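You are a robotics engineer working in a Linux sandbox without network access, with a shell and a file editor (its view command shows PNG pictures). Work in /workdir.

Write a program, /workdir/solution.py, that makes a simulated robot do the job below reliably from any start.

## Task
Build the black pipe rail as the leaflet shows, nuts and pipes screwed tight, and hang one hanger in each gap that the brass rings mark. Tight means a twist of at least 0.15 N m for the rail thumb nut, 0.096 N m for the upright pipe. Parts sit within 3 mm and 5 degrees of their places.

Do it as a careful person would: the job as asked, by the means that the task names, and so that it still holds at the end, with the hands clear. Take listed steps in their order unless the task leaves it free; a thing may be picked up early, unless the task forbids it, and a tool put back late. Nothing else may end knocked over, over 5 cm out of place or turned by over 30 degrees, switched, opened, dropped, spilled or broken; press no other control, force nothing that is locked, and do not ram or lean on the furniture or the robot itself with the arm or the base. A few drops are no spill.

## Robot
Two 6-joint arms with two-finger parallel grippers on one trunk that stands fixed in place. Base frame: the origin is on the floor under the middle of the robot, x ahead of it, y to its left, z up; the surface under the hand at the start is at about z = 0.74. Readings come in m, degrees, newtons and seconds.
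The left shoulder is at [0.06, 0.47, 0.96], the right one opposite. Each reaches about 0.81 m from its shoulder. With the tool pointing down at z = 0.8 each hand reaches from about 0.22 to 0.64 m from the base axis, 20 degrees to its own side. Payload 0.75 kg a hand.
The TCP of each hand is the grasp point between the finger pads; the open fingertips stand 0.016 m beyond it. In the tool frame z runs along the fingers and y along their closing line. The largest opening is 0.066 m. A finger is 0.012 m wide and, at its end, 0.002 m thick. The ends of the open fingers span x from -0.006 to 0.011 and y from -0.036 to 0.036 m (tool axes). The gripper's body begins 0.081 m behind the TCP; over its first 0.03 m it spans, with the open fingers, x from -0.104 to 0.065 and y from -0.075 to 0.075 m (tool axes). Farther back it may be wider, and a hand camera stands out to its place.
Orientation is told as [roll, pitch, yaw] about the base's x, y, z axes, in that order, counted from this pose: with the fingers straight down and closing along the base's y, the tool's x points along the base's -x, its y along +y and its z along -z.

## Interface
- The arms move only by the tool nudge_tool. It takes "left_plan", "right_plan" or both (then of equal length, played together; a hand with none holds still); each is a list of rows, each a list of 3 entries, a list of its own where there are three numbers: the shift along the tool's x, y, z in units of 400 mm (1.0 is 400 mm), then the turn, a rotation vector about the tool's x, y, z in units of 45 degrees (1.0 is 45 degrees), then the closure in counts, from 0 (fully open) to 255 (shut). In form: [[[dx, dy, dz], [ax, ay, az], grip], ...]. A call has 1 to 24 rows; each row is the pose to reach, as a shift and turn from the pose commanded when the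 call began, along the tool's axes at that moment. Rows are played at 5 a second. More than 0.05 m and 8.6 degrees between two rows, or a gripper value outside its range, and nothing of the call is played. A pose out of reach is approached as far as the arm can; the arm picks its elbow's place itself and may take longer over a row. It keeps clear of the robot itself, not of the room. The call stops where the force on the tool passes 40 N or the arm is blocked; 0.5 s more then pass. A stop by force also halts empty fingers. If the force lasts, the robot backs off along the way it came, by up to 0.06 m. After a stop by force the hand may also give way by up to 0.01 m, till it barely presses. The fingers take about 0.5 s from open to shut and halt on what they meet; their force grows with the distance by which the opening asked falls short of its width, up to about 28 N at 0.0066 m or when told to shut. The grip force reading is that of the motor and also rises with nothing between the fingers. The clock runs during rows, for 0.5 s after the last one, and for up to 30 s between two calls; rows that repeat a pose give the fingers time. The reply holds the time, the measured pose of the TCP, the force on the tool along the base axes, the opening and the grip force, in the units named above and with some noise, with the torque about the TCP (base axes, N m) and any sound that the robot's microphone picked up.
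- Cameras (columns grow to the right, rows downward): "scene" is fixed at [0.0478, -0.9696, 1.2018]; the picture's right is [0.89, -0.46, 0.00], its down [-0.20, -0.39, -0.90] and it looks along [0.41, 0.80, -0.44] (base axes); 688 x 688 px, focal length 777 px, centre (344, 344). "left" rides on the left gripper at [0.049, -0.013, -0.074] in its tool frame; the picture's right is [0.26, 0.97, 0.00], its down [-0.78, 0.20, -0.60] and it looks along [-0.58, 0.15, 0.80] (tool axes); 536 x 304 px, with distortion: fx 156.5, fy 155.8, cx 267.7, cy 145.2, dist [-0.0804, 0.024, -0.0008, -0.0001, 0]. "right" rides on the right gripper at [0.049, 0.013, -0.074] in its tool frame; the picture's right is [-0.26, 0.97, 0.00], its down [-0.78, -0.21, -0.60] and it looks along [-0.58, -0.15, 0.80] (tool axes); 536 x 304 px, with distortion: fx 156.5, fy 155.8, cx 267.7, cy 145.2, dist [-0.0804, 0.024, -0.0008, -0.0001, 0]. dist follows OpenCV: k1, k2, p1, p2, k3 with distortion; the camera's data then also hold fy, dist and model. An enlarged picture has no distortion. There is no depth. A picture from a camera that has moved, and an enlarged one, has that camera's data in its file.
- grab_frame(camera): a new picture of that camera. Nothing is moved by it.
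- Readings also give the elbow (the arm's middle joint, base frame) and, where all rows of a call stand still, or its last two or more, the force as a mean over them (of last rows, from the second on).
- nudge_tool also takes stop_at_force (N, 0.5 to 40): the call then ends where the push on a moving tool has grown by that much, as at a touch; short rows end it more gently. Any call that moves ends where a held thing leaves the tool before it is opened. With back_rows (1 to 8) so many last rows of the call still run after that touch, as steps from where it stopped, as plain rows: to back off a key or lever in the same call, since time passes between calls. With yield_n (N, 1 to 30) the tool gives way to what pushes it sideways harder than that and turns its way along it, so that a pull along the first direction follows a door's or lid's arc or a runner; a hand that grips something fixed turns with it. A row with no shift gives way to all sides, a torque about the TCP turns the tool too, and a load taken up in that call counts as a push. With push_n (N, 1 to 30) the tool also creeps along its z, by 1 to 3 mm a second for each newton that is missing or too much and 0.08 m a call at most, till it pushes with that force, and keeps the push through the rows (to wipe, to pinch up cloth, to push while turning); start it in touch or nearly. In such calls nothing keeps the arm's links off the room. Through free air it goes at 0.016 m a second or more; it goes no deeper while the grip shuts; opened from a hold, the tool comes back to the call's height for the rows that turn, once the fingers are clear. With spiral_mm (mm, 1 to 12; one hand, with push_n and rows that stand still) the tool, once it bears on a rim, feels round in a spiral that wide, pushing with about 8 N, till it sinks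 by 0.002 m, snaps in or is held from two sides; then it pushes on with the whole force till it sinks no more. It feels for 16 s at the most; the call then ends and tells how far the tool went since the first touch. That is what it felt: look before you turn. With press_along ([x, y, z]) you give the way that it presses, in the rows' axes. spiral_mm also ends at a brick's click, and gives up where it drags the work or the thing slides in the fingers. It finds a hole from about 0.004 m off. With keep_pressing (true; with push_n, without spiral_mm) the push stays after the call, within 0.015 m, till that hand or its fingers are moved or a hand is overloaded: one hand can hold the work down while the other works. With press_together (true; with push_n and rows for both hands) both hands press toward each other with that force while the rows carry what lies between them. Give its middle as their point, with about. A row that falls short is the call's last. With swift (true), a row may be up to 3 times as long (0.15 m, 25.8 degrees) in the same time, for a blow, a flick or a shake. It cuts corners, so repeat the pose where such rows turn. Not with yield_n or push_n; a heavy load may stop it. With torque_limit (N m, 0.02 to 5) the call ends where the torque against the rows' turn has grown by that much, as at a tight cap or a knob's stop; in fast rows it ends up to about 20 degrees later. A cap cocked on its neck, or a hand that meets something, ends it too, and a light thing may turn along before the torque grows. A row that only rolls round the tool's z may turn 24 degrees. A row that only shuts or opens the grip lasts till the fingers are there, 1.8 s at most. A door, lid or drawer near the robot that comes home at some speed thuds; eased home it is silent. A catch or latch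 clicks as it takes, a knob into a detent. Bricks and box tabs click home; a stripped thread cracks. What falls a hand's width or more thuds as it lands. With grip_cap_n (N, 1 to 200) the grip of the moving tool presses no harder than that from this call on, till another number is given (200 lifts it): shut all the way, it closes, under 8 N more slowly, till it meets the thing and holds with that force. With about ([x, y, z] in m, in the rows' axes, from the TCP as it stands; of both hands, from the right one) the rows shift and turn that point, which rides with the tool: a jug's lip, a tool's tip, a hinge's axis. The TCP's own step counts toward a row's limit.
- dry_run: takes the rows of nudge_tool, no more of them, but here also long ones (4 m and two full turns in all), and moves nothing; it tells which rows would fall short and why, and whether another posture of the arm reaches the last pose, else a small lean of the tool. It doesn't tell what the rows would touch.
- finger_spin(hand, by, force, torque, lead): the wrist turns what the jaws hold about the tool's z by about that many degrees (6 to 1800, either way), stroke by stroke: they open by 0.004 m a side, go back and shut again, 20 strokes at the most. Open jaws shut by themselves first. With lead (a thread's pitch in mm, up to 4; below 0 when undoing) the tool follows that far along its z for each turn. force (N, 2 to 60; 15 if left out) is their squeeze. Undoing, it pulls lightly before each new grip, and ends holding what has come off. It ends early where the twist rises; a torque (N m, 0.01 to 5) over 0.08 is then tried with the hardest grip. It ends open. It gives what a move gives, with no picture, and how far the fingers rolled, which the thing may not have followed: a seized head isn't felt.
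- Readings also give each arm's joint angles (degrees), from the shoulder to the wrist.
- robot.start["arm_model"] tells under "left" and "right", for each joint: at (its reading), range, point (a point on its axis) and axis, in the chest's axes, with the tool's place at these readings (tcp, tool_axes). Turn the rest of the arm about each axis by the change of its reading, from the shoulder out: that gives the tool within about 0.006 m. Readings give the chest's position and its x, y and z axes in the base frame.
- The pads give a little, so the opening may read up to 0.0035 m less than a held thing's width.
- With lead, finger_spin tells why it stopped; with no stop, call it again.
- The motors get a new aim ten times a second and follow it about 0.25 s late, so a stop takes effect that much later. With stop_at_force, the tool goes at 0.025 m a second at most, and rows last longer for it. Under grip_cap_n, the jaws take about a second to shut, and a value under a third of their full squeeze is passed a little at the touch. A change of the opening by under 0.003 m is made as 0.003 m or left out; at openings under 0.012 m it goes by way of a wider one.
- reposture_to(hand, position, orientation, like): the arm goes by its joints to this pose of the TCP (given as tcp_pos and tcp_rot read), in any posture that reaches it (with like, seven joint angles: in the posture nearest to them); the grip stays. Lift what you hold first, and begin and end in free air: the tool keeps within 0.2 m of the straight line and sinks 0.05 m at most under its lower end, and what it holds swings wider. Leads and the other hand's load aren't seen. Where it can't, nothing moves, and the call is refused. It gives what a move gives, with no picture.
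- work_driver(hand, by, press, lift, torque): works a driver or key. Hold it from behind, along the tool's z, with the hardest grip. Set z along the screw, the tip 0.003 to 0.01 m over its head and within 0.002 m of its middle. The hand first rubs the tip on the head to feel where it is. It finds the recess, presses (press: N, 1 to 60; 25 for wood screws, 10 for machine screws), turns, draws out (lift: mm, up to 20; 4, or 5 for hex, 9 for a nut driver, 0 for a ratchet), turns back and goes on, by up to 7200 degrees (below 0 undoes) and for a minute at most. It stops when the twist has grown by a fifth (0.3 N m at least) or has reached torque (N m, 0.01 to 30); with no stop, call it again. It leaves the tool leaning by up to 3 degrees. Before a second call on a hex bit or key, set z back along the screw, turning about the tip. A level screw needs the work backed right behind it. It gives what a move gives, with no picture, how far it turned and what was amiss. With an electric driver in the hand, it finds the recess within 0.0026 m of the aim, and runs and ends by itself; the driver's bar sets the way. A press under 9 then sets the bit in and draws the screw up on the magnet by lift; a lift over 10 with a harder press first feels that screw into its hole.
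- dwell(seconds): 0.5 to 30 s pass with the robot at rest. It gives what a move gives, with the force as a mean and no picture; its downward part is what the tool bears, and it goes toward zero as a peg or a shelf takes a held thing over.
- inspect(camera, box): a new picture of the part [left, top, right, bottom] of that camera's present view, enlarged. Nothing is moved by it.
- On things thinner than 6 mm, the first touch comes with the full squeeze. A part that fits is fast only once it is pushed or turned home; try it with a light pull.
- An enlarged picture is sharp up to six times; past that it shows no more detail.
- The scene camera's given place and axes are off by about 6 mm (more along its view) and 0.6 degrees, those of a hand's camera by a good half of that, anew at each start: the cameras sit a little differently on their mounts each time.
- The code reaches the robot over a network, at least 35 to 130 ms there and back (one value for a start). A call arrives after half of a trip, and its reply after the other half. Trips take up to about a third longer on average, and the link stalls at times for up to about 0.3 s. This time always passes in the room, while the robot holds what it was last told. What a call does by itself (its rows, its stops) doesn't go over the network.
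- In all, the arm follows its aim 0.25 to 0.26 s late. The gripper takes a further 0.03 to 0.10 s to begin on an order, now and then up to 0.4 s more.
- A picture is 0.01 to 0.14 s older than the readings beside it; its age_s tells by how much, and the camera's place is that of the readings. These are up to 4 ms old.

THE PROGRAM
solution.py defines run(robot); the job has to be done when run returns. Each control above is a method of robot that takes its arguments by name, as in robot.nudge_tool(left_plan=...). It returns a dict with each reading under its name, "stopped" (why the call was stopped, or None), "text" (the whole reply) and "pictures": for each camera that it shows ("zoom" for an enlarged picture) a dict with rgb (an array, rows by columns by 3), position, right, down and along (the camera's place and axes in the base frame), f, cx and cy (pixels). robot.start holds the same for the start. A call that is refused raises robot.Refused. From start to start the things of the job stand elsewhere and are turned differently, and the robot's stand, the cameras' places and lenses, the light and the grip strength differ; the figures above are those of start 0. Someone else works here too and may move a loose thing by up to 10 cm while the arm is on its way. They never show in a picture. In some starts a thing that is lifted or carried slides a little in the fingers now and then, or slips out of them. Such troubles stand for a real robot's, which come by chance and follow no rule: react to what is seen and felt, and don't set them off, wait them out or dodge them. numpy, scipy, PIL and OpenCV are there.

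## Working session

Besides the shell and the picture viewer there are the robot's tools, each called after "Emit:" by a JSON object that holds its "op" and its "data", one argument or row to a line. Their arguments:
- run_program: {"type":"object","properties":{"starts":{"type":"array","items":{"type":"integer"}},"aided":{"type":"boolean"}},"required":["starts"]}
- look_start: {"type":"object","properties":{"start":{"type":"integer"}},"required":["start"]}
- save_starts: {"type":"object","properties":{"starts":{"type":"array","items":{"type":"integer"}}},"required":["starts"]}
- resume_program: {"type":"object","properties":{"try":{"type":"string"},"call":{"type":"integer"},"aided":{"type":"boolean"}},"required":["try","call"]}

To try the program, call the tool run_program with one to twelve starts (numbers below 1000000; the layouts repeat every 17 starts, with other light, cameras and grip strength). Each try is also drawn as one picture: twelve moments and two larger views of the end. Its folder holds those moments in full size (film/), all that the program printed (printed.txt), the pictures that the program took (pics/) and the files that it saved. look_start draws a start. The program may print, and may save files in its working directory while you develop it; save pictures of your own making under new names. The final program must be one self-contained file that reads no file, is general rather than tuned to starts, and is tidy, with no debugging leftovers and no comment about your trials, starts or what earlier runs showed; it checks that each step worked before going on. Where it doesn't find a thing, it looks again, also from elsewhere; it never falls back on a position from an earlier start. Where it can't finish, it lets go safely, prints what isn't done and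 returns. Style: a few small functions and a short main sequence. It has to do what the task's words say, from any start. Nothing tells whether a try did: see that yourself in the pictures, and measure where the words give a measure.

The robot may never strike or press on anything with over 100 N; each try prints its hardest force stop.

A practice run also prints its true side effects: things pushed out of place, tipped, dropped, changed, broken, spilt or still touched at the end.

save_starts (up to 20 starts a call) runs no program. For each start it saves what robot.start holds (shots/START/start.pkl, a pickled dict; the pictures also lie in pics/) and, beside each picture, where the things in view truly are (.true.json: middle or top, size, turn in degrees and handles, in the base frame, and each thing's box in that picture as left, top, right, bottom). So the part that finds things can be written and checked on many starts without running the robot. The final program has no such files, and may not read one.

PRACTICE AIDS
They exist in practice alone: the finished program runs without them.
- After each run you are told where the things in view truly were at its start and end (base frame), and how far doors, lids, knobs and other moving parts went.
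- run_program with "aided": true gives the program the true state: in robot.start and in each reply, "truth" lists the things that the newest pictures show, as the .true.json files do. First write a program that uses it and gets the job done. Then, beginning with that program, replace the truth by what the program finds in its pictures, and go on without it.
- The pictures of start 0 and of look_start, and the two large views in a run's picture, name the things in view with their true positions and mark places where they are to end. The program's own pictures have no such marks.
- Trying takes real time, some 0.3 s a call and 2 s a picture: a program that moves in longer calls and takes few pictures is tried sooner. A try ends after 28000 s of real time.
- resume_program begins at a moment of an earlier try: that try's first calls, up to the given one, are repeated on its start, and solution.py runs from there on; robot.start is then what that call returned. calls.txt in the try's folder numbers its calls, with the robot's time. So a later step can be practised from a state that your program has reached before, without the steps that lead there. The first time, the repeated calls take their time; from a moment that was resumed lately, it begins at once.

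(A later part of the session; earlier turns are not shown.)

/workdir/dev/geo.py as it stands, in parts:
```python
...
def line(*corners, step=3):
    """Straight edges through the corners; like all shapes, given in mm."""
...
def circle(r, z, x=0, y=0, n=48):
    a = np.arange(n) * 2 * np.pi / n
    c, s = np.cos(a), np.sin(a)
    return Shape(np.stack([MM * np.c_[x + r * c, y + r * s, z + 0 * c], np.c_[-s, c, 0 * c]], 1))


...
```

```bash
cd /workdir; wc -l dev/*.py; cat dev/geo.py
```

```text
  173 dev/arm.py
   21 dev/cal0.py
   43 dev/cal1.py
   11 dev/cal2.py
   23 dev/cal3.py
   31 dev/cal4.py
   16 dev/d1.py
   33 dev/d2.py
   39 dev/dbg.py
   31 dev/exp.py
  238 dev/geo.py
   12 dev/j1.py
    7 dev/j2.py
   32 dev/kin.py
   31 dev/parts.py
   16 dev/rec.py
   12 dev/v1.py
   13 dev/v2.py
   12 dev/v3.py
   21 dev/v4.py
   57 dev/vis0.py
  872 total
import cv2
import numpy as np
from numpy.linalg import inv, norm
from scipy.spatial import ConvexHull
from scipy.spatial.transform import Rotation

MM = 0.001
DEG = np.pi / 180


# ---------------------------------------------------------------- poses

def pose(x=0.0, y=0.0, z=0.0, roll=0.0, pitch=0.0, yaw=0.0):
    """A 4 x 4 pose from metres and degrees about the fixed x, y and z axes."""
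    T = np.eye(4)
    T[:3, :3] = Rotation.from_euler("xyz", [roll, pitch, yaw], degrees=True).as_matrix()
    T[:3, 3] = x, y, z
    return T


def from_vector(v):
    """A pose from a shift and a rotation vector."""
    T = np.eye(4)
    T[:3, :3] = cv2.Rodrigues(np.array(v[3:], float))[0]
    T[:3, 3] = v[:3]
    return T


def to_vector(T):
    return np.r_[T[:3, 3], Rotation.from_matrix(T[:3, :3]).as_rotvec()]


def apply(T, points):
    return np.asarray(points) @ T[:3, :3].T + T[:3, 3]


def unit(v):
    return v / (norm(v, axis=-1, keepdims=True) + 1e-12)


def yaw_of(T):
    return np.arctan2(T[1, 0], T[0, 0]) / DEG


DOWN = pose(pitch=180)


# ---------------------------------------------------------------- shapes

class Shape:
    """Edge points with their tangents, rods whose outline depends on the eye, and convex solids that hide things."""

    def __init__(self, edges=(), rods=(), solids=()):
        self.edges = np.reshape(edges, (-1, 2, 3))
        self.rods = list(rods)
        self.solids = list(solids)

    def __add__(self, other):
        return Shape(np.r_[self.edges, other.edges], self.rods + other.rods, self.solids + other.solids)

    def at(self, T):
        edges = np.stack([apply(T, self.edges[:, 0]), self.edges[:, 1] @ T[:3, :3].T], 1)
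        return Shape(edges, [(apply(T, axis), r) for axis, r in self.rods], [planes @ inv(T) for planes in self.solids])

    def outline(self, eye):
        """All edge points and tangents for an eye, hidden ones included."""
        edges = [self.edges]
        for axis, r in self.rods:
            along = unit(axis[-1] - axis[0])
            out = eye - axis[0] - (eye - axis[0]) @ along * along
            c = min(r / norm(out), 1.0)
            for side in (1, -1):
                rim = r * (c * unit(out) + side * np.sqrt(1 - c * c) * np.cross(along, unit(out)))
                edges.append(np.stack([axis + rim, np.broadcast_to(along, axis.shape)], 1))
        edges = np.concatenate(edges)
        return edges[:, 0], edges[:, 1]

    def hides(self, points, eye):
        """Which of the points lie behind one of the solids."""
        hidden = np.zeros(len(points), bool)
        rays = unit(eye - points)
        for planes in self.solids:
            depth = points @ planes[:, :3].T + planes[:, 3] + 0.1 * MM
            slope = rays @ planes[:, :3].T + 1e-12
            enter = np.where(slope < 0, -depth / slope, 0).max(1)
            leave = np.where(slope > 0, -depth / slope, np.inf).min(1)
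            hidden |= np.minimum(leave, norm(eye - points, axis=1)) > np.maximum(enter, 0)
        return hidden


def solid(corners):
    return Shape(solids=[np.unique(ConvexHull(np.array(corners) * MM).equations.round(9), axis=0)])


def line(*corners, step=3):
    """Straight edges through the corners; like all shapes, given in mm."""
    edges = []
    for a, b in zip(np.array(corners[:-1], float), np.array(corners[1:], float)):
        n = max(round(norm(b - a) / step), 1)
        edges += [(MM * (a + (b - a) * (k + 0.5) / n), unit(b - a)) for k in range(n)]
    return Shape(edges)


def circle(r, z, x=0, y=0, n=48):
    a = np.arange(n) * 2 * np.pi / n
    c, s = np.cos(a), np.sin(a)
    return Shape(np.stack([MM * np.c_[x + r * c, y + r * s, z + 0 * c], np.c_[-s, c, 0 * c]], 1))


def rod(r, z0, z1, x=0, y=0, n=10):
    """An upright cylinder without its rims."""
    axis = MM * np.c_[np.full(n, x), np.full(n, y), z0 + (z1 - z0) * (np.arange(n) + 0.5) / n]
    return Shape(rods=[(axis, r * MM)]) + solid([p for z in (z0, z1) for p in circle(r, z, x, y, 24).edges[:, 0] / MM])


def plank(length, width, thickness, step):
    """A board with its top at z = 0 and the edges of that top."""
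    top = [(length / 2 * i, width / 2 * j, 0) for i, j in ((1, 1), (-1, 1), (-1, -1), (1, -1), (1, 1))]
    return line(*top, step=step) + solid(top + [(x, y, -thickness) for x, y, _ in top])


def join(shapes):
    return sum(shapes, Shape())


# ---------------------------------------------------------------- pictures

class Picture:
    """An undistorted picture, the camera's pose, and what may stand in its way."""

    def __init__(self, shot, camera, screen=Shape()):
        self.rgb, self.camera, self.screen = shot["rgb"], camera, screen
        self.f, self.centre = shot["f"], np.array([shot["cx"], shot["cy"]]) - 0.5
        r, g, b = cv2.split(cv2.GaussianBlur(self.rgb.astype(np.float32), (0, 0), 0.8))
        grey = 0.3 * r + 0.59 * g + 0.11 * b
        colour = cv2.merge([grey, 1.5 * (r - g), 0.75 * ((r + g) / 2 - b)])
        scale = 8 * (cv2.dilate(grey, np.ones((9, 9))) + 30)[..., None]
        gx, gy = cv2.Sobel(colour, -1, 1, 0) / scale, cv2.Sobel(colour, -1, 0, 1) / scale
        self.tensor = cv2.merge([(gx * gx).sum(2), (gx * gy).sum(2), (gy * gy).sum(2)])

    def pixels(self, points):
        local = (points - self.camera[:3, 3]) @ self.camera[:3, :3]
        return self.centre + self.f * local[..., :2] / np.maximum(local[..., 2:], 1e-4)

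    def normals(self, points, tangents):
        t = unit(self.pixels(points + 0.1 * MM * tangents) - self.pixels(points))
        return np.stack([t[..., 1], -t[..., 0]], -1)

    def shows(self, points):
        uv = self.pixels(points)
        seen = ((uv > 2) & (uv < np.array(self.rgb.shape[1::-1]) - 3)).all(1)
        seen[seen] = ~self.screen.hides(points[seen], self.camera[:3, 3])
        return seen

    def edges(self, shape, T):
        """The shape's edge points and tangents, in its own frame, that show with the shape at T."""
        eye = apply(inv(T), self.camera[:3, 3])
        points, tangents = shape.outline(eye)
        seen = self.shows(apply(T, points))
        seen[seen] = ~shape.hides(points[seen], eye)
        return points[seen], tangents[seen]

    def contrast(self, uv, n):
        """How strong an edge with the normal n is at the pixels uv."""
        xx, xy, yy = np.moveaxis(cv2.remap(self.tensor, uv.astype(np.float32), None, cv2.INTER_LINEAR), -1, 0)
        across = xx * n[..., 0] ** 2 + 2 * xy * n[..., 0] * n[..., 1] + yy * n[..., 1] ** 2
        return np.sqrt(np.maximum(across - 3 * (xx + yy - across), 0))

    def nearest_edges(self, uv, n, reach):
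        """The offset along n of the best edge near each pixel, and its weight."""
        d = np.arange(-reach - 1, reach + 1.1, 0.5)
        s = self.contrast(uv[:, None] + d[:, None] * n[:, None], n[:, None])
        before, here, after = s[:, :-2], s[:, 1:-1], s[:, 2:]
        weight = ((here > before) & (here >= after)) * edge_worth(here)
        best = np.arange(len(uv)), (weight * np.exp(-(d[1:-1] / reach) ** 2)).argmax(1)
        bend = np.minimum(before[best] - 2 * here[best] + after[best], -1e-9)
        return d[1:-1][best[1]] + np.clip(0.25 * (before[best] - after[best]) / bend, -0.5, 0.5), weight[best]


def edge_worth(contrast):
    return contrast ** 2 / (contrast ** 2 + 0.03 ** 2)


def match(picture, shape, T, reach):
    """Pairs the shape's edge points with edges of the picture: points, pixels, normals and weights."""
    points, tangents = picture.edges(shape, T)
    if not len(points):
        return points, np.zeros((0, 2)), np.zeros((0, 2)), np.zeros(0)
    uv, n = picture.pixels(apply(T, points)), picture.normals(apply(T, points), tangents @ T[:3, :3].T)
    offset, weight = picture.nearest_edges(uv, n, reach)
    return points, uv + offset[:, None] * n, n, weight


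def adjust(misses, weights, x, spread, reach):
    """Robust least squares of the pixel misses(x), with x held near zero by its spread. Gives x and its covariance."""
    for _ in range(3):
        r = misses(x)
        J = np.array([(misses(x + 1e-3 * step) - r) / 1e-3 for step in np.diag(spread)]).T
        w = 0.5 * weights / (1 + (3 * r / reach) ** 2) ** 2
        information = J.T @ (J * w[:, None]) + np.eye(len(x))
        x = x - spread * np.linalg.solve(information, J.T @ (w * r) + x / spread)
    return x, inv(information) * np.outer(spread, spread)


def refine(pictures, shape, guess, spread, reaches=(6, 4, 3, 2, 2)):
    """The pose near the guess at which the shape's edges lie on those of the pictures, and the share that do."""
    x, spread = np.zeros(6), np.array(spread) * np.repeat([MM, DEG], 3)
    for reach in reaches:
        pairs = [match(picture, shape, guess @ from_vector(x), reach) for picture in pictures]
        weights = np.concatenate([pair[3] for pair in pairs])

        def misses(x):
            T = guess @ from_vector(x)
            return np.concatenate([((picture.pixels(apply(T, points)) - uv) * n).sum(1)
                                   for picture, (points, uv, n, _) in zip(pictures, pairs)])
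        x, _ = adjust(misses, weights, x, spread, reach)
    return guess @ from_vector(x), (weights * (abs(misses(x)) < 1.2)).sum() / max(len(weights), 20)


def scores(picture, shape, T, shifts):
    """How well the shape fits the picture at T plus each of the shifts."""
    points, tangents = picture.edges(shape, T)
    if len(points) < 10:
        return np.zeros(len(shifts))
    points, tangents = apply(T, points), tangents @ T[:3, :3].T
    n = picture.normals(points, tangents)
    return np.concatenate([edge_worth(picture.contrast(picture.pixels(points + some[:, None]), n)).sum(1)
                           for some in np.array_split(shifts, len(shifts) // 4000 + 1)])


def search(pictures, shape, guess, span, turns=(0,), step=None):
    """The best pose on a grid of shifts within span (mm along the guess's axes) and of turns about its z."""
    step = step or max(1.5 * norm(p.camera[:3, 3] - guess[:3, 3]) / p.f / MM for p in pictures)
    grid = np.meshgrid(*[np.arange(-(s // step), s // step + 1) * step * MM for s in span])
    shifts = np.stack(grid, -1).reshape(-1, 3) @ guess[:3, :3].T
    table = np.array([sum(scores(p, shape, guess @ pose(yaw=turn), shifts) for p in pictures) for turn in turns])
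    turn, shift = np.unravel_index(table.argmax(), table.shape)
    return pose(*shifts[shift]) @ guess @ pose(yaw=turns[turn])
```

```bash
cd /workdir; cat dev/parts.py dev/arm.py dev/exp.py dev/rec.py dev/dbg.py; cat solution.py
```

```text
from geo import *

# ---------------------------------------------------------------- the parts, each with its origin under its middle

TABLE = 0.74
BOARD = 0.02
POST = 0.125
STUD = 0.028


def finger(side, gap):
    """One finger in the tool frame: the edges near its tip and its bulk."""
    def out(points):
        return [(x, side * (y + gap / 2 / MM), z) for x, y, z in points]
    blade = [(9.5, -0.3, 17), (-4.5, -0.3, 17), (9.5, 3, 17), (-4.5, 3, 17), (20, 4, -36), (20, 26, -36),
             (-14, 5, -58), (-14, 34, -58)]
    root = [(x, y, z) for x, z in ((20, -36), (29, -48), (29, -58), (24, -80), (-14, -80), (-14, -58)) for y in (4, 35)]
    edges = line(*out([(8.3, 0, 16), (-3.6, 0, 16), (-10.3, 5.4, -40)])) + line(*out([(8.3, 1.8, 16), (15.6, 17.8, -20)]))
    return edges, solid(out(blade)) + solid(out(root))


def stud(x, y):
    return rod(3, 0, 20, x, y, n=8) + circle(2, 22.2, x, y, n=12)


PLANK = plank(339.4, 139.4, 20, step=6)
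BASE = PLANK + join(stud(x, y) for x in (-125, 125) for y in (-28, 28))
FLANGE = (circle(37.9, 0) + circle(37.9, 5) + rod(37.9, 0, 5, n=2) + rod(13.9, 5, 17, n=4) + circle(13.9, 17, n=32)
          + circle(10.1, 17, n=32) + circle(3.6, 5, 0, 28, n=20) + circle(3.6, 5, 0, -28, n=20))
NUT = circle(11.8, 21) + circle(3.45, 21, n=24) + rod(12, 10, 21, n=5) + circle(12, 10, n=32) + rod(7.9, 0, 10, n=4)
COLLAR = circle(13, 20) + circle(9.4, 20) + rod(13, 0, 20) + circle(13, 0, n=32)
from parts import *

# ---------------------------------------------------------------- an arm

JOINTS = [0, 1, 3, 4, 5, 6]
PLAY = np.array([0.2, 0.72, 0.3, 0.13, 0.17, 0.28])    # degrees that a joint's aim leads it by, for its friction
SAG = np.array([0, 0.19, 0.16, 0, 0, 0])               # degrees a joint gives for each N m of the arm's weight
ERROR_SPREAD = np.r_[[3, 1, 1, 4, 3, 4], [4 * MM] * 3, [0.35 * DEG] * 3]


class Trouble(Exception):
    """A step did not work."""


def camera_pose(shot):
    T = pose(*shot["position"])
    T[:3, :3] = Rotation.from_matrix(np.array([shot["right"], shot["down"], shot["along"]]).T).as_matrix()
    return T


class Arm:
    """An arm with its camera. Poses are true ones: the joints' and the camera mount's errors are taken out."""

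    def __init__(self, robot, side):
        self.robot, self.side = robot, side
        model, chest = robot.start["arm_model"][side], np.array(robot.start["chest position"])
        self.axes = unit(np.array(model["axis"])[JOINTS])
        self.pivots = np.array(model["point"])[JOINTS] + chest
        self.limits = np.array(model["range"])[JOINTS]
        self.rest = np.array(model["at"])[JOINTS]
        self.rest_tool = pose(*(model["tcp"] + chest))
        self.rest_tool[:3, :3] = Rotation.from_matrix(np.array(model["tool_axes"]).T).as_matrix()
        self.lens = robot.start["pictures"][side]
        self.mount = inv(self.rest_tool) @ camera_pose(self.lens)
        self.mount[:3, 3] = 0.0486, np.copysign(0.0129, self.mount[1, 3]), -0.074
        self.lens_offset = self.lens["position"] - (self.rest_tool @ self.mount)[:3, 3]
        self.errors = np.zeros(12)
        self.angles, self.slack, self.closure = self.rest.copy(), np.zeros(6), 0
        self.note(robot.start)

    # kinematics

    def chain(self, angles):
        """The tool's pose, and the joints' axes and pivots."""
        T, axes, pivots = np.eye(4), [], []
        for axis, pivot, turn in zip(self.axes, self.pivots, (angles - self.rest) * DEG):
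            axes.append(T[:3, :3] @ axis)
            pivots.append(apply(T, pivot))
            joint = from_vector(np.r_[0, 0, 0, axis * turn])
            joint[:3, 3] = pivot - joint[:3, :3] @ pivot
            T = T @ joint
        return T @ self.rest_tool, np.array(axes), np.array(pivots)

    def solve(self, goal, angles):
        """The joint angles near the given ones that bring the tool to the goal, or None."""
        for _ in range(40):
            T, axes, pivots = self.chain(angles)
            miss = np.r_[goal[:3, 3] - T[:3, 3], to_vector(goal @ inv(T))[3:]]
            if abs(miss).max() < 1e-6:
                return angles
            step = np.linalg.lstsq(np.c_[np.cross(axes, T[:3, 3] - pivots), axes].T, miss, rcond=None)[0] / DEG
            angles = np.clip(angles + step * min(1, 25 / abs(step).max()), *self.limits.T)
        return None

    def angles_for(self, goal, near=None):
        """The readings at which the tool truly is at the goal, or None."""
        angles = self.solve(goal, (self.angles if near is None else near) + self.errors[:6])
        return None if angles is None else angles - self.errors[:6]

    def sag(self, angles):
        T, axes, pivots = self.chain(angles)
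        weights = [((pivots[1] + pivots[2]) / 2, 7.8), ((pivots[2] + pivots[4]) / 2, 8.8), (apply(T, [0, 0, -0.12]), 7.8)]
        moments = [sum(np.cross(p - pivots[j], [0, 0, -w]) @ axes[j] for p, w in weights[j - 1:]) for j in (1, 2)]
        return SAG * np.r_[0, moments, 0, 0, 0]

    @property
    def tool(self):
        return self.chain(self.angles + self.errors[:6])[0]

    def camera(self, angles, errors):
        return self.chain(angles + errors[:6])[0] @ from_vector(errors[6:]) @ self.mount

    # readings

    def note(self, reply):
        self.reply, self.gap = reply, reply[self.side + "_finger_gap"]
        read = pose(*reply[self.side + "_tcp_pos"], *reply[self.side + "_tcp_rot"]) @ DOWN
        self.note_pose(read, np.array(reply[self.side + "_joint angles"])[JOINTS])

    def note_pose(self, read, rough):
        fine = self.solve(read, rough)
        angles = rough if fine is None or abs(fine - rough).max() > 1 else fine
        self.slack = np.clip(self.slack - (angles - self.angles), -PLAY, PLAY)
        self.angles = angles

    def look(self, points=None, margin=10 * MM):
        """A picture of these points and a margin round them, or of the whole view."""
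        box = [0, 0, *self.lens["rgb"].shape[1::-1]]
        if points is not None:
            local = apply(inv(self.camera(self.angles, self.errors)), np.reshape(points, (-1, 3)))
            local[:, 2] = np.maximum(local[:, 2], 0.4 * norm(local, axis=1))
            uv = cv2.projectPoints(local, np.zeros(3), np.zeros(3), np.diag([1.0, 1, 1]), np.array(self.lens["dist"]))[0]
            uv = uv[:, 0] * self.lens["f"] + [self.lens["cx"], self.lens["cy"]]
            half = np.maximum(np.ptp(uv, axis=0) / 2 + margin * self.lens["f"] / local[:, 2].min(), 26)
            half = np.minimum(half, np.array(box[2:]) / 2)
            middle = np.clip((uv.min(0) + uv.max(0)) / 2, half, box[2:] - half)
            box = [int(v) for v in np.r_[middle - half, middle + half]]
        shot = self.robot.inspect(camera=self.side, box=box)["pictures"]["zoom"]
        self.note_pose(pose(*-self.lens_offset) @ camera_pose(shot) @ inv(self.mount), self.angles)
        screen = join(finger(side, self.gap)[1] for side in (1, -1)).at(self.tool)
        picture = Picture(shot, self.camera(self.angles, self.errors), screen)
        picture.angles = self.angles
        return picture

    # motion

    def play(self, aims, **options):
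        """Sends rows: the joints' aims, without the sag."""
        start = self.angles + self.slack
        origin = inv(self.chain(start - self.sag(start))[0])
        steps = [to_vector(origin @ self.chain(aim - self.sag(aim))[0]) for aim in aims]
        rows = [[list(step[:3] / 0.4), list(step[3:] / DEG / 45), self.closure] for step in steps]
        reply = self.robot.nudge_tool(**{self.side + "_plan": rows}, **options)
        self.slack = aims[-1] - self.angles
        self.note(reply)
        return reply["stopped"]

    def follow(self, path, **options):
        """Moves through the joint angles of the path; each joint's aim leads it by its play."""
        for first in range(0, len(path), 24):
            aims, here, slack = [], self.angles, self.slack
            for angles in path[first:first + 24]:
                slack = np.clip(slack + 2 * PLAY * (angles - here) / 0.15, -PLAY, PLAY)
                aims.append(angles + slack)
                here = angles
            stopped = self.play(aims, **options)
            if stopped:
                return stopped
        return None

    def path_to(self, goal, step=30 * MM):
        """Joint angles along the straight line to the goal."""
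        here, angles, path = self.tool, self.angles, []
        shift, turn = goal[:3, 3] - here[:3, 3], to_vector(inv(here) @ goal)[3:]
        n = int(max(norm(shift) / step, norm(turn) / DEG / min(6.5, step / MM / 2))) + 1
        for k in range(1, n + 1):
            angles = self.angles_for(pose(*shift * k / n) @ here @ from_vector(np.r_[0, 0, 0, turn * k / n]), angles)
            if angles is None:
                raise Trouble(f"the {self.side} hand does not reach {goal[:3, 3].round(3)}")
            path.append(angles)
        return path

    def move(self, goal, step=30 * MM, **options):
        return self.follow(self.path_to(goal, step), **options)

    def miss(self, goal):
        """How far the tool is off the goal: across and up in mm, and turned in degrees."""
        shift = (goal[:3, 3] - self.tool[:3, 3]) / MM
        return np.array([norm(shift[:2]), abs(shift[2]), norm(to_vector(inv(self.tool) @ goal)[3:]) / DEG])

    def settle(self, goal, within=(0.6, 1.5, 0.6), tries=10):
        """Corrects the tool's pose until it is that near to the goal."""
        for _ in range(tries):
            if (self.miss(goal) < within).all():
                return True
            self.move(goal, 10 * MM)
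        return False

    def grip(self, gap, **options):
        """Opens or shuts the fingers to this gap."""
        self.closure = int(np.clip(255 * (1 - gap / 0.0648), 0, 255))
        self.play([self.angles + self.slack] * 2, **options)
        return self.gap
"""dev helpers for aided experiments"""
from arm import *
from dbg import draw, sheet, U, pickle
from rec import Rec
import traceback
ERR={0:[-0.1,-0.01,0.15,0.04,0.39,-0.93,0.82,1.7,4.65,-0.07,0.54,0],4:[-0.43,0.41,-0.22,-0.3,1.4,-0.29,0.34,1.83,-3.7,0.15,-0.11,0],13:[1.74,0.49,-0.43,-4.36,0.04,3.27,-2.98,-1.5,-1.64,0.18,0.13,0]}
def start_no():
    import os; return int(os.getcwd().split('start')[-1].split('_')[0])
def known(a):
    e=np.array(ERR[start_no()],float); e[6:]/=U; a.errors=e
def truth(r,n): return [pose(*t['centre'][:2],t['foot_top_z'][0],yaw=t['yaw']) for t in r['truth'] if t['name']==n]
def wrap(f):
    def run(robot):
        robot=Rec(robot)
        try: f(robot)
        except Exception: traceback.print_exc()
        robot.save()
    return run
def shot(pic,items,name):
    cv2.imwrite(f'dbg_{name}.png',draw(pic,items,name,sc=1)[...,::-1])
def find(a,shape,guess,span=8,turns=(0,),spread=(5,5,3,.5,.5,3),name=None,pts=None):
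    p=a.look(apply(guess,shape.edges[:,0]) if pts is None else pts,span*MM)
    T=search([p],shape,guess,(span,span,0),turns); T,s=refine([p],shape,T,spread)
    print('find',name,to_vector(inv(guess)@T)*U,'%.2f'%s)
    if name: shot(p,[(shape,T)],name)
    return T
def upright(T): return pose(*T[:3,3],yaw=yaw_of(T))
def say(a,t=''): print(t,a.tool[:3,3]*1e3,'F',a.reply[a.side+'_force'],'M',a.reply[a.side+'_moment'],'gap',a.gap,a.reply[a.side+'_finger_force'],a.reply['stopped'],[l for l in a.reply['text'].split('\n') if not l.startswith(('left','right','chest','time'))])
def scene(robot,P,size):
    z=robot.start['pictures']['scene']; d=P-z['position']; Z=d@z['along']; x,y=z['cx']+z['f']*(d@z['right'])/Z,z['cy']+z['f']*(d@z['down'])/Z; h=z['f']*size/2/Z
    robot.inspect(camera='scene',box=[int(max(x-h,0)),int(max(y-h,0)),int(min(x+h,688)),int(min(y+h,688))])
"""dev helper: wraps the robot, keeps a log of all calls (no pixels) in log.pkl"""
import pickle, numpy as np
class Rec:
    def __init__(s,robot):
        s._r=robot; s.log=[]; s.start=robot.start; s.Refused=robot.Refused; s.tag=None
        s._add('start',{},robot.start)
    def _add(s,name,kw,r):
        e={k:v for k,v in r.items() if k!='pictures'}
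        e['pictures']={c:dict(p) for c,p in r.get('pictures',{}).items()}
        s.log.append((name,kw,e,s.tag))
    def __getattr__(s,name):
        f=getattr(s._r,name)
        def g(**kw):
            r=f(**kw); s._add(name,kw,r); return r
        return g
    def save(s): pickle.dump(s.log,open('log.pkl','wb'))
from geo import *
import pickle
np.set_printoptions(precision=2,suppress=True,linewidth=170)
U=np.repeat([1e3,1/DEG],3)
def tool(r,side='right'): return pose(*r[side+'_tcp_pos'],*r[side+'_tcp_rot'])@DOWN
def campose(p):
    T=np.eye(4); T[:3,:3]=Rotation.from_matrix(np.array([p['right'],p['down'],p['along']]).T).as_matrix(); T[:3,3]=p['position']; return T
def draw(pic,items,text='',sc=1.5,gamma=0.7):
    im=cv2.resize((255*(pic.rgb/255.)**gamma).astype(np.uint8),None,fx=sc,fy=sc,interpolation=cv2.INTER_CUBIC)
    for k,(shape,T) in enumerate(items):
        P,_=pic.edges(shape,T)
        for u,v in pic.pixels(apply(T,P)): cv2.circle(im,(int(((u+.5)*sc-.5)*16),int(((v+.5)*sc-.5)*16)),14,[(255,0,0),(0,90,255),(255,0,255)][k%3],-1,cv2.LINE_AA,4)
    cv2.putText(im,text,(3,14),0,0.5,(255,0,255),1); return im
def sheet(ims,cols=2,name='a'):
    H=max(i.shape[0] for i in ims); W=max(i.shape[1] for i in ims); M=np.zeros((H*((len(ims)+cols-1)//cols),W*cols,3),np.uint8)
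    for k,i in enumerate(ims): M[k//cols*H:k//cols*H+i.shape[0],k%cols*W:k%cols*W+i.shape[1]]=i
    cv2.imwrite(f'/workdir/tmp/{name}.png',M[...,::-1])
def fit_dims(make,d0,items,sd=1.0,reaches=(8,6,4,3,2,2),spread=(5,5,5,3,3,3)):
    """items: list of ([pictures],T). make(dims)->Shape with a fixed number of points"""
    d0=np.array(d0,float); nd=len(d0); x=np.zeros(nd+6*len(items))
    sp=np.r_[np.broadcast_to(sd,nd),np.tile(np.array(spread)/U,len(items))]
    for reach in reaches:
        S=make(d0+x[:nd]); pairs=[]
        for k,(pics,T0) in enumerate(items):
            T=T0@from_vector(x[nd+6*k:nd+6*k+6])
            for p in pics:
                eye=apply(inv(T),p.camera[:3,3]); P,t=S.outline(eye); seen=p.shows(apply(T,P))&~S.hides(P,eye)
                if not seen.any(): continue
                W=apply(T,P[seen]); uv=p.pixels(W); n=p.normals(W,t[seen]@T[:3,:3].T); o,w=p.nearest_edges(uv,n,reach)
                pairs.append((k,p,eye,seen,uv+o[:,None]*n,n,w))
        cache={}
        def misses(x):
            key=x[:nd].tobytes()
            if key not in cache: cache[key]=make(d0+x[:nd])
            S=cache[key]
            return np.concatenate([((p.pixels(apply(items[k][1]@from_vector(x[nd+6*k:nd+6*k+6]),S.outline(eye)[0][seen]))-uv)*n).sum(1) for k,p,eye,seen,uv,n,w in pairs])
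        x,cov=adjust(misses,np.concatenate([p[-1] for p in pairs]),x,sp,reach)
    print('dims',d0+x[:nd],'+-',np.sqrt(np.diag(cov))[:nd],'med %.2f'%np.median(abs(misses(x))))
    return make(d0+x[:nd]),[T@from_vector(x[nd+6*k:nd+6*k+6]) for k,(p,T) in enumerate(items)]
import sys; sys.path.insert(0,'/workdir/dev')
from exp import *
@wrap
def run(robot):
    a=Arm(robot,'right'); known(a)
    robot.reposture_to(hand='left',position=[0.3,0.3,1.05],orientation=[0,0,0])
    B=truth(robot.start,'oak base')[0]@pose(z=BOARD)
    if apply(B,[POST,0,0])[1]>B[1,3]: B=B@pose(yaw=180)
    G=pose(POST,0,0.012+0.016,yaw=180)@DOWN@pose(-0.0025)
    a.move(B@pose(z=0.15)@G); print(a.miss(B@pose(z=0.15)@G)); a.move(B@pose(z=0.03)@G); print(a.miss(B@pose(z=0.03)@G))
    B=upright(find(a,BASE,B,name='b0',pts=apply(B,[(0.17,0.07,0),(0.08,-0.07,0)])))
    rng=np.random.default_rng(0)
    for k in range(8):
        T=B@pose(*rng.uniform(-.003,.003,2),0.02+rng.uniform(0,0.01))@G; out=[]
        for i in range(7): a.move(T,10*MM); out.append(a.miss(T))
        print('settle',np.array(out).T.round(1).tolist())
    a.settle(B@pose(z=0.014)@G); print(a.miss(B@pose(z=0.014)@G))
    a.move(B@pose(z=-0.004)@G,5*MM); print(a.miss(B@pose(z=-0.004)@G)); say(a)
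    a.grip(0); say(a,'grip'); scene(robot,a.tool[:3,3],0.12)
    G=inv(B)@a.tool
    B2=pose(0.40,-0.14,0.76,yaw=yaw_of(B)+60)
    for k in (0.25,0.5,0.75,1):
        Bk=pose(*(B[:3,3]*(1-k)+B2[:3,3]*k),yaw=yaw_of(B)+60*k)
        a.move(Bk@G,8*MM); say(a,'drag'); print(a.miss(Bk@G))
    scene(robot,a.tool[:3,3],0.3)
    a.grip(0.066); a.move(pose(z=0.1)@a.tool); print(B2[:3,3],yaw_of(B2))
```

View /workdir/start0/pics/000_scene.png

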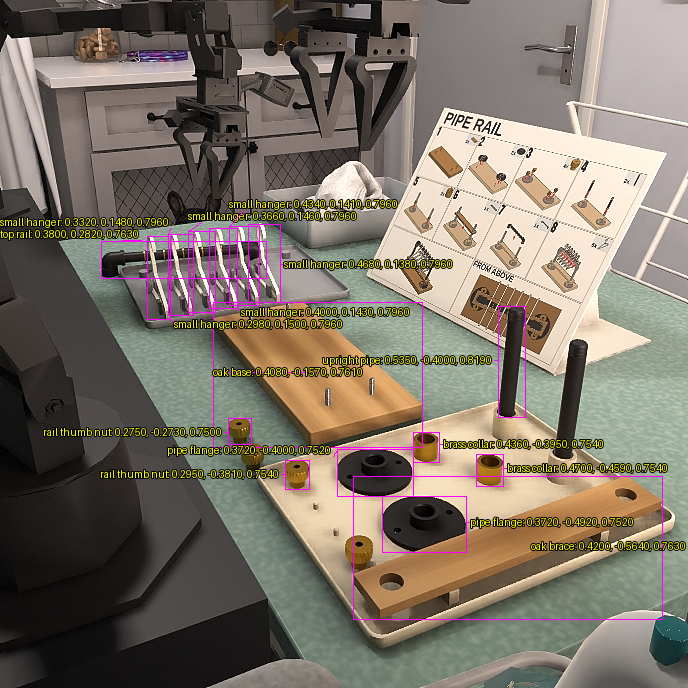

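```bash
cd /workdir; ls; ls runs shots tmp; cat tmp/mont.py; cat shots/4/pics/*scene*.true.json | head -c 5000; ls runs/008_start4; cat runs/008_start4/printed.txt | tail -30
```

```text
dev
pics
runs
shots
solution.py
start0
tmp
runs:
002_start0
003_start0
004_start0
004_start13
004_start4
005_start4
006_start13
007_start13
008_start4

shots:
0
1
10
11
12
13
14
15
16
2
3
4
5
6
7
8
9

tmp:
D0.pkl
D13.pkl
D4.pkl
a.png
b.png
cal0.pkl
cal13.pkl
cal4.pkl
m.py
m0.png
m1.png
m2.png
mont.py
import sys, cv2, numpy as np
# usage: mont.py out cols scale files...
out,cols,sc=sys.argv[1],int(sys.argv[2]),float(sys.argv[3]); fs=sys.argv[4:]
ims=[cv2.imread(f) for f in fs]
ims=[cv2.resize(i,None,fx=sc,fy=sc,interpolation=cv2.INTER_CUBIC if sc>1 else cv2.INTER_AREA) for i in ims]
H=max(i.shape[0] for i in ims); W=max(i.shape[1] for i in ims)
rows=(len(ims)+cols-1)//cols
M=np.zeros((rows*H,cols*W,3),np.uint8)
for k,(i,f) in enumerate(zip(ims,fs)):
    y,x=(k//cols)*H,(k%cols)*W
    M[y:y+i.shape[0],x:x+i.shape[1]]=i
    cv2.putText(M,f.split('/')[-1][:-4],(x+4,y+14),0,0.5,(0,255,255),1)
cv2.imwrite(out,M)
{"time_s": 0.0, "things": [{"name": "oak base", "centre": [0.476, -0.099, 0.761], "size": [0.34, 0.14, 0.043], "yaw": -98.0, "tilt": 0, "foot_top_z": [0.74, 0.783], "box": [258, 317, 502, 446]}, {"name": "pipe flange", "centre": [0.372, -0.35, 0.752], "size": [0.076, 0.076, 0.017], "yaw": -90.0, "tilt": 0, "foot_top_z": [0.744, 0.761], "box": [504, 316, 558, 339]}, {"name": "brass collar", "centre": [0.489, -0.36, 0.754], "size": [0.026, 0.026, 0.02], "yaw": 63.0, "tilt": 0, "foot_top_z": [0.744, 0.764], "box": [449, 300, 467, 318]}, {"name": "pipe flange", "centre": [0.372, -0.442, 0.752], "size": [0.076, 0.076, 0.017], "yaw": -90.0, "tilt": 0, "foot_top_z": [0.744, 0.761], "box": [524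, 298, 575, 320]}, {"name": "brass collar", "centre": [0.437, -0.38, 0.754], "size": [0.026, 0.026, 0.02], "yaw": -10.0, "tilt": 0, "foot_top_z": [0.744, 0.764], "box": [486, 301, 504, 319]}, {"name": "oak brace", "centre": [0.42, -0.514, 0.763], "size": [0.296, 0.044, 0.01], "yaw": 0.0, "tilt": 0, "foot_top_z": [0.758, 0.768], "box": [444, 264, 628, 304]}, {"name": "top rail", "centre": [0.43, 0.327, 0.765], "size": [0.278, 0.028, 0.041], "yaw": -2.0, "tilt": 0, "foot_top_z": [0.744, 0.785], "box": [85, 491, 358, 641]}, {"name": "small hanger", "centre": [0.301, 0.214, 0.796], "size": [0.005, 0.15, 0.105], "yaw": -2.0, "tilt": 0, "foot_top_z": [0.744, 0.849], "box": [365, 439, 450, 597]}, {"name": "small hanger", "centre": [0.335, 0.213, 0.796], "size": [0.005, 0.15, 0.105], "yaw": -2.0, "tilt": 0, "foot_top_z": [0.744, 0.849], "box": [329, 429, 417, 580]}, {"name": "small hanger", "centre": [0.369, 0.212, 0.796], "size": [0.005, 0.15, 0.105], "yaw": -2.0, "tilt": 0, "foot_top_z": [0.744, 0.849], "box": [294, 420, 386, 569]}, {"name": "small hanger", "centre": [0.403, 0.21, 0.796], "size": [0.005, 0.15, 0.105], "yaw": -2.0, "tilt": 0, "foot_top_z": [0.744, 0.849], "box": [261, 411, 356, 557]}, {"name": "small hanger", "centre": [0.437, 0.209, 0.796], "size": [0.005, 0.15, 0.105], "yaw": -2.0, "tilt": 0, "foot_top_z": [0.744, 0.849], "box": [230, 402, 327, 544]}, {"name": "small hanger", "centre": [0.471, 0.208, 0.796], "size": [0.005, 0.15, 0.105], "yaw": -2.0, "tilt": 0, "foot_top_z": [0.744, 0.849], "box": [200, 394, 299, 533]}, {"name": "rail thumb nut", "centre": [0.295, -0.331, 0.754], "size": [0.024, 0.024, 0.021], "yaw": -90.0, "tilt": 0, "foot_top_z": [0.744, 0.765], "box": [572, 327, 591, 346]}, {"name": "rail thumb nut", "centre": [0.295, -0.374, 0.754], "size":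 [0.024, 0.024, 0.021], "yaw": -90.0, "tilt": 0, "foot_top_z": [0.744, 0.765], "box": [580, 318, 598, 336]}, {"name": "upright pipe", "centre": [0.535, -0.35, 0.819], "size": [0.017, 0.017, 0.15], "yaw": -90.0, "tilt": 0, "foot_top_z": [0.744, 0.894], "box": [423, 232, 436, 297]}]}calls.txt
dbg_b0.png
film
film.png
log.pkl
pics
printed.txt
solution.py
[2.43 1.68 0.4 ]
[4.5  2.17 0.64]
find b0 [ 3.72 -1.04 -0.46 -0.35 -0.07 -0.25] 0.90
settle [[0.3, 1.7, 3.3, 2.0, 2.4, 1.7, 1.6], [0.9, 2.9, 2.9, 1.3, 2.3, 1.5, 0.3], [0.4, 0.2, 0.6, 0.5, 0.7, 0.2, 0.3]]
settle [[1.0, 3.3, 0.9, 0.4, 0.7, 0.4, 2.2], [0.3, 1.2, 0.9, 0.7, 0.2, 0.1, 0.1], [0.4, 0.7, 0.2, 0.1, 0.2, 0.2, 0.4]]
settle [[1.4, 1.5, 2.3, 2.2, 0.6, 1.3, 1.7], [0.5, 2.2, 2.6, 1.4, 0.8, 1.2, 1.2], [0.4, 0.1, 0.4, 0.5, 0.4, 0.2, 0.4]]
settle [[2.4, 2.0, 0.9, 1.0, 1.1, 1.0, 0.7], [1.8, 0.7, 0.8, 0.7, 0.4, 0.2, 0.3], [0.2, 0.7, 0.3, 0.3, 0.4, 0.5, 0.3]]
settle [[1.6, 1.1, 0.7, 1.4, 0.2, 0.2, 1.5], [1.4, 0.5, 0.2, 1.4, 1.3, 1.2, 1.4], [0.5, 0.4, 0.5, 0.6, 0.2, 0.1, 0.3]]
settle [[2.9, 1.0, 1.3, 2.5, 0.5, 1.4, 0.7], [0.1, 0.5, 0.3, 0.1, 0.4, 1.2, 1.1], [0.3, 0.5, 0.2, 0.6, 0.4, 0.5, 0.2]]
settle [[1.2, 0.8, 1.0, 2.8, 0.4, 2.4, 0.6], [0.4, 0.2, 1.7, 1.6, 0.0, 0.4, 0.4], [0.1, 0.1, 0.1, 0.5, 0.3, 0.4, 0.2]]
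settle [[0.7, 0.7, 2.1, 1.2, 0.7, 0.4, 0.2], [1.0, 0.0, 1.5, 0.9, 0.2, 0.2, 0.2], [0.3, 0.2, 0.5, 0.4, 0.3, 0.2, 0.1]]
[0.31 0.31 0.16]
[0.83 1.25 0.18]
 [ 457.55 -223.27  784.79] F [1.3, 0.2, 2.8] M [0.0, 0.1, -0.1] gap 0.066 0.1 None []
grip [ 457.46 -223.27  784.48] F [0.9, 0.6, 4.6] M [0.02, 0.18, -0.13] gap 0.0611 32.9 None []
drag [ 463.06 -226.27  782.71] F [-10.2, -2.5, 2.3] M [0.03, -0.34, 0.08] gap 0.0584 32.2 None []
[10.11  1.88  1.37]
drag [ 480.76 -238.48  784.91] F [1.2, 0.8, 1.0] M [-0.03, 0.15, -0.02] gap 0.0033 33.1 stopped in row 3 (right hand): the held thing left the tool; the commanded pose is now the measured one ['stopped in row 3 (right hand): the held thing left the tool; the commanded pose is now the measured one']
[4.66 0.2  6.  ]
drag [ 490.39 -233.8   784.89] F [-11.1, -7.7, 1.7] M [0.07, -0.11, -0.09] gap 0.0033 33.2 None []
[5.98 0.06 1.4 ]
drag [ 499.69 -220.64  784.87] F [-10.4, -10.1, 0.3] M [-0.05, -0.12, -0.12] gap 0.0033 32.7 None []
[6.63 0.07 0.17]
[ 0.4  -0.14  0.76] -38.24495500521499
```

```bash
cd /workdir; cat > dev/lay.py <<'E'
import json,glob,numpy as np,pickle
def things(s):
    out=[]
    for f in glob.glob(f'/workdir/shots/{s}/pics/*.true.json'):
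        for t in json.load(open(f))['things']:
            if not any(o['name']==t['name'] and o['centre']==t['centre'] for o in out): out.append(t)
    return out
if __name__=='__main__':
  import cv2
  W=360; ims=[]
  for s in range(17):
    T=things(s); im=np.full((420,240,3),255,np.uint8)
    P=lambda x,y:(int((x-0.1)*400),int((0.42-y)*400))
    cv2.circle(im,P(0.06,-0.47),int(.565*400),(0,0,255),1); cv2.circle(im,P(0.06,0.47),int(.565*400),(255,0,0),1)
    for t in T:
        c=t['centre']; a=np.radians(t['yaw']); R=np.array([[np.cos(a),-np.sin(a)],[np.sin(a),np.cos(a)]])
        if t['name'] in('oak base','oak brace','top rail','small hanger'):
            pts=np.array([P(*(R@(np.array(t['size'][:2])*k/2)+c[:2])) for k in ([1,1],[1,-1],[-1,-1],[-1,1])])
            cv2.polylines(im,[pts],True,(0,90,160),1)
        else: cv2.circle(im,P(*c[:2]),int(t['size'][0]*200),(0,0,0),1)
        if t['name']=='oak brace':
            pts=np.array([P(*(R@np.array(k)+c[:2])) for k in ([.16,.21],[.16,-.04],[-.16,-.04],[-.16,.21])]); cv2.polylines(im,[pts],True,(150,150,150),1)
    cv2.putText(im,str(s),(3,14),0,.5,(0,0,0)); cv2.rectangle(im,(0,0),(239,419),(0,0,0),1); cv2.line(im,P(.19,.42),P(.19,-.7),(200,200,200))
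    ims.append(im)
    b=[t for t in T if t['name']=='oak base'][0]; h=[t for t in T if t['name']=='small hanger']; br=[t for t in T if t['name']=='oak brace']
    a=np.radians(b['yaw']); d=np.array([np.cos(a),np.sin(a)])*.125; c=np.array(b['centre'][:2])
    print(s,b['centre'][:2],b['yaw'],np.round([np.linalg.norm(c+k*d-[.06,-.47]) for k in(1,-1)],3),'hang',np.round(np.mean([t['centre'][:2] for t in h],0),3) if h else None,h[0]['yaw'] if h else None,'brace',br[0]['centre'][:2] if br else None)
  ims.append(ims[0]*0)
  cv2.imwrite('/workdir/tmp/a.png',np.vstack([np.hstack(ims[k:k+6]) for k in (0,6,12)]))
E
python3 dev/lay.py
```

```text
0 [0.408, -0.157] -91.0 [0.394 0.561] hang [0.383 0.144] -4.0 brace [0.42, -0.564]
1 [0.478, -0.13] 8.0 [0.649 0.437] hang [0.436 0.142] 2.0 brace [0.47, -0.564]
2 [0.492, -0.15] 105.0 [0.595 0.505] hang [0.427 0.148] 2.0 brace [0.47, -0.564]
3 [0.441, -0.083] 89.0 [0.639 0.461] hang [0.438 0.208] 1.0 brace [0.461, -0.518]
4 [0.476, -0.099] -98.0 [0.469 0.658] hang [0.386 0.211] -2.0 brace [0.42, -0.514]
5 [0.413, -0.065] -13.0 [0.606 0.491] hang [0.384 0.193] 3.0 brace [0.421, -0.52]
6 [0.483, -0.152] 69.0 [0.639 0.428] hang [0.435 0.149] -1.0 brace [0.462, -0.567]
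7 [0.53, -0.1] -69.0 [0.574 0.646] hang [0.436 0.197] 1.0 brace [0.479, -0.518]
8 [0.409, -0.084] 9.0 [0.623 0.43 ] hang [0.377 0.139] -4.0 brace [0.413, -0.57]
9 [0.378, -0.07] 26.0 [0.626 0.402] hang [0.33  0.195] 0.0 brace [0.377, -0.51]
10 [0.416, -0.201] -179.0 [0.353 0.552] hang [0.381 0.105] 3.0 brace [0.42, -0.614]
11 [0.391, -0.106] -84.0 [0.419 0.583] hang [0.33  0.195] 3.0 brace [0.368, -0.521]
12 [0.419, -0.165] -175.0 [0.376 0.578] hang [0.38  0.145] 0.0 brace [0.42, -0.564]
13 [0.406, -0.104] -83.0 [0.435 0.591] hang [0.335 0.203] -2.0 brace [0.386, -0.518]
14 [0.478, -0.091] -84.0 [0.501 0.646] hang [0.396 0.201] 0.0 brace [0.435, -0.507]
15 [0.43, -0.1] -90.0 [0.444 0.618] hang [0.394 0.189] 1.0 brace [0.429, -0.512]
16 [0.388, -0.199] 7.0 [0.535 0.327] hang [0.336 0.089] -2.0 brace [0.355, -0.612]
```

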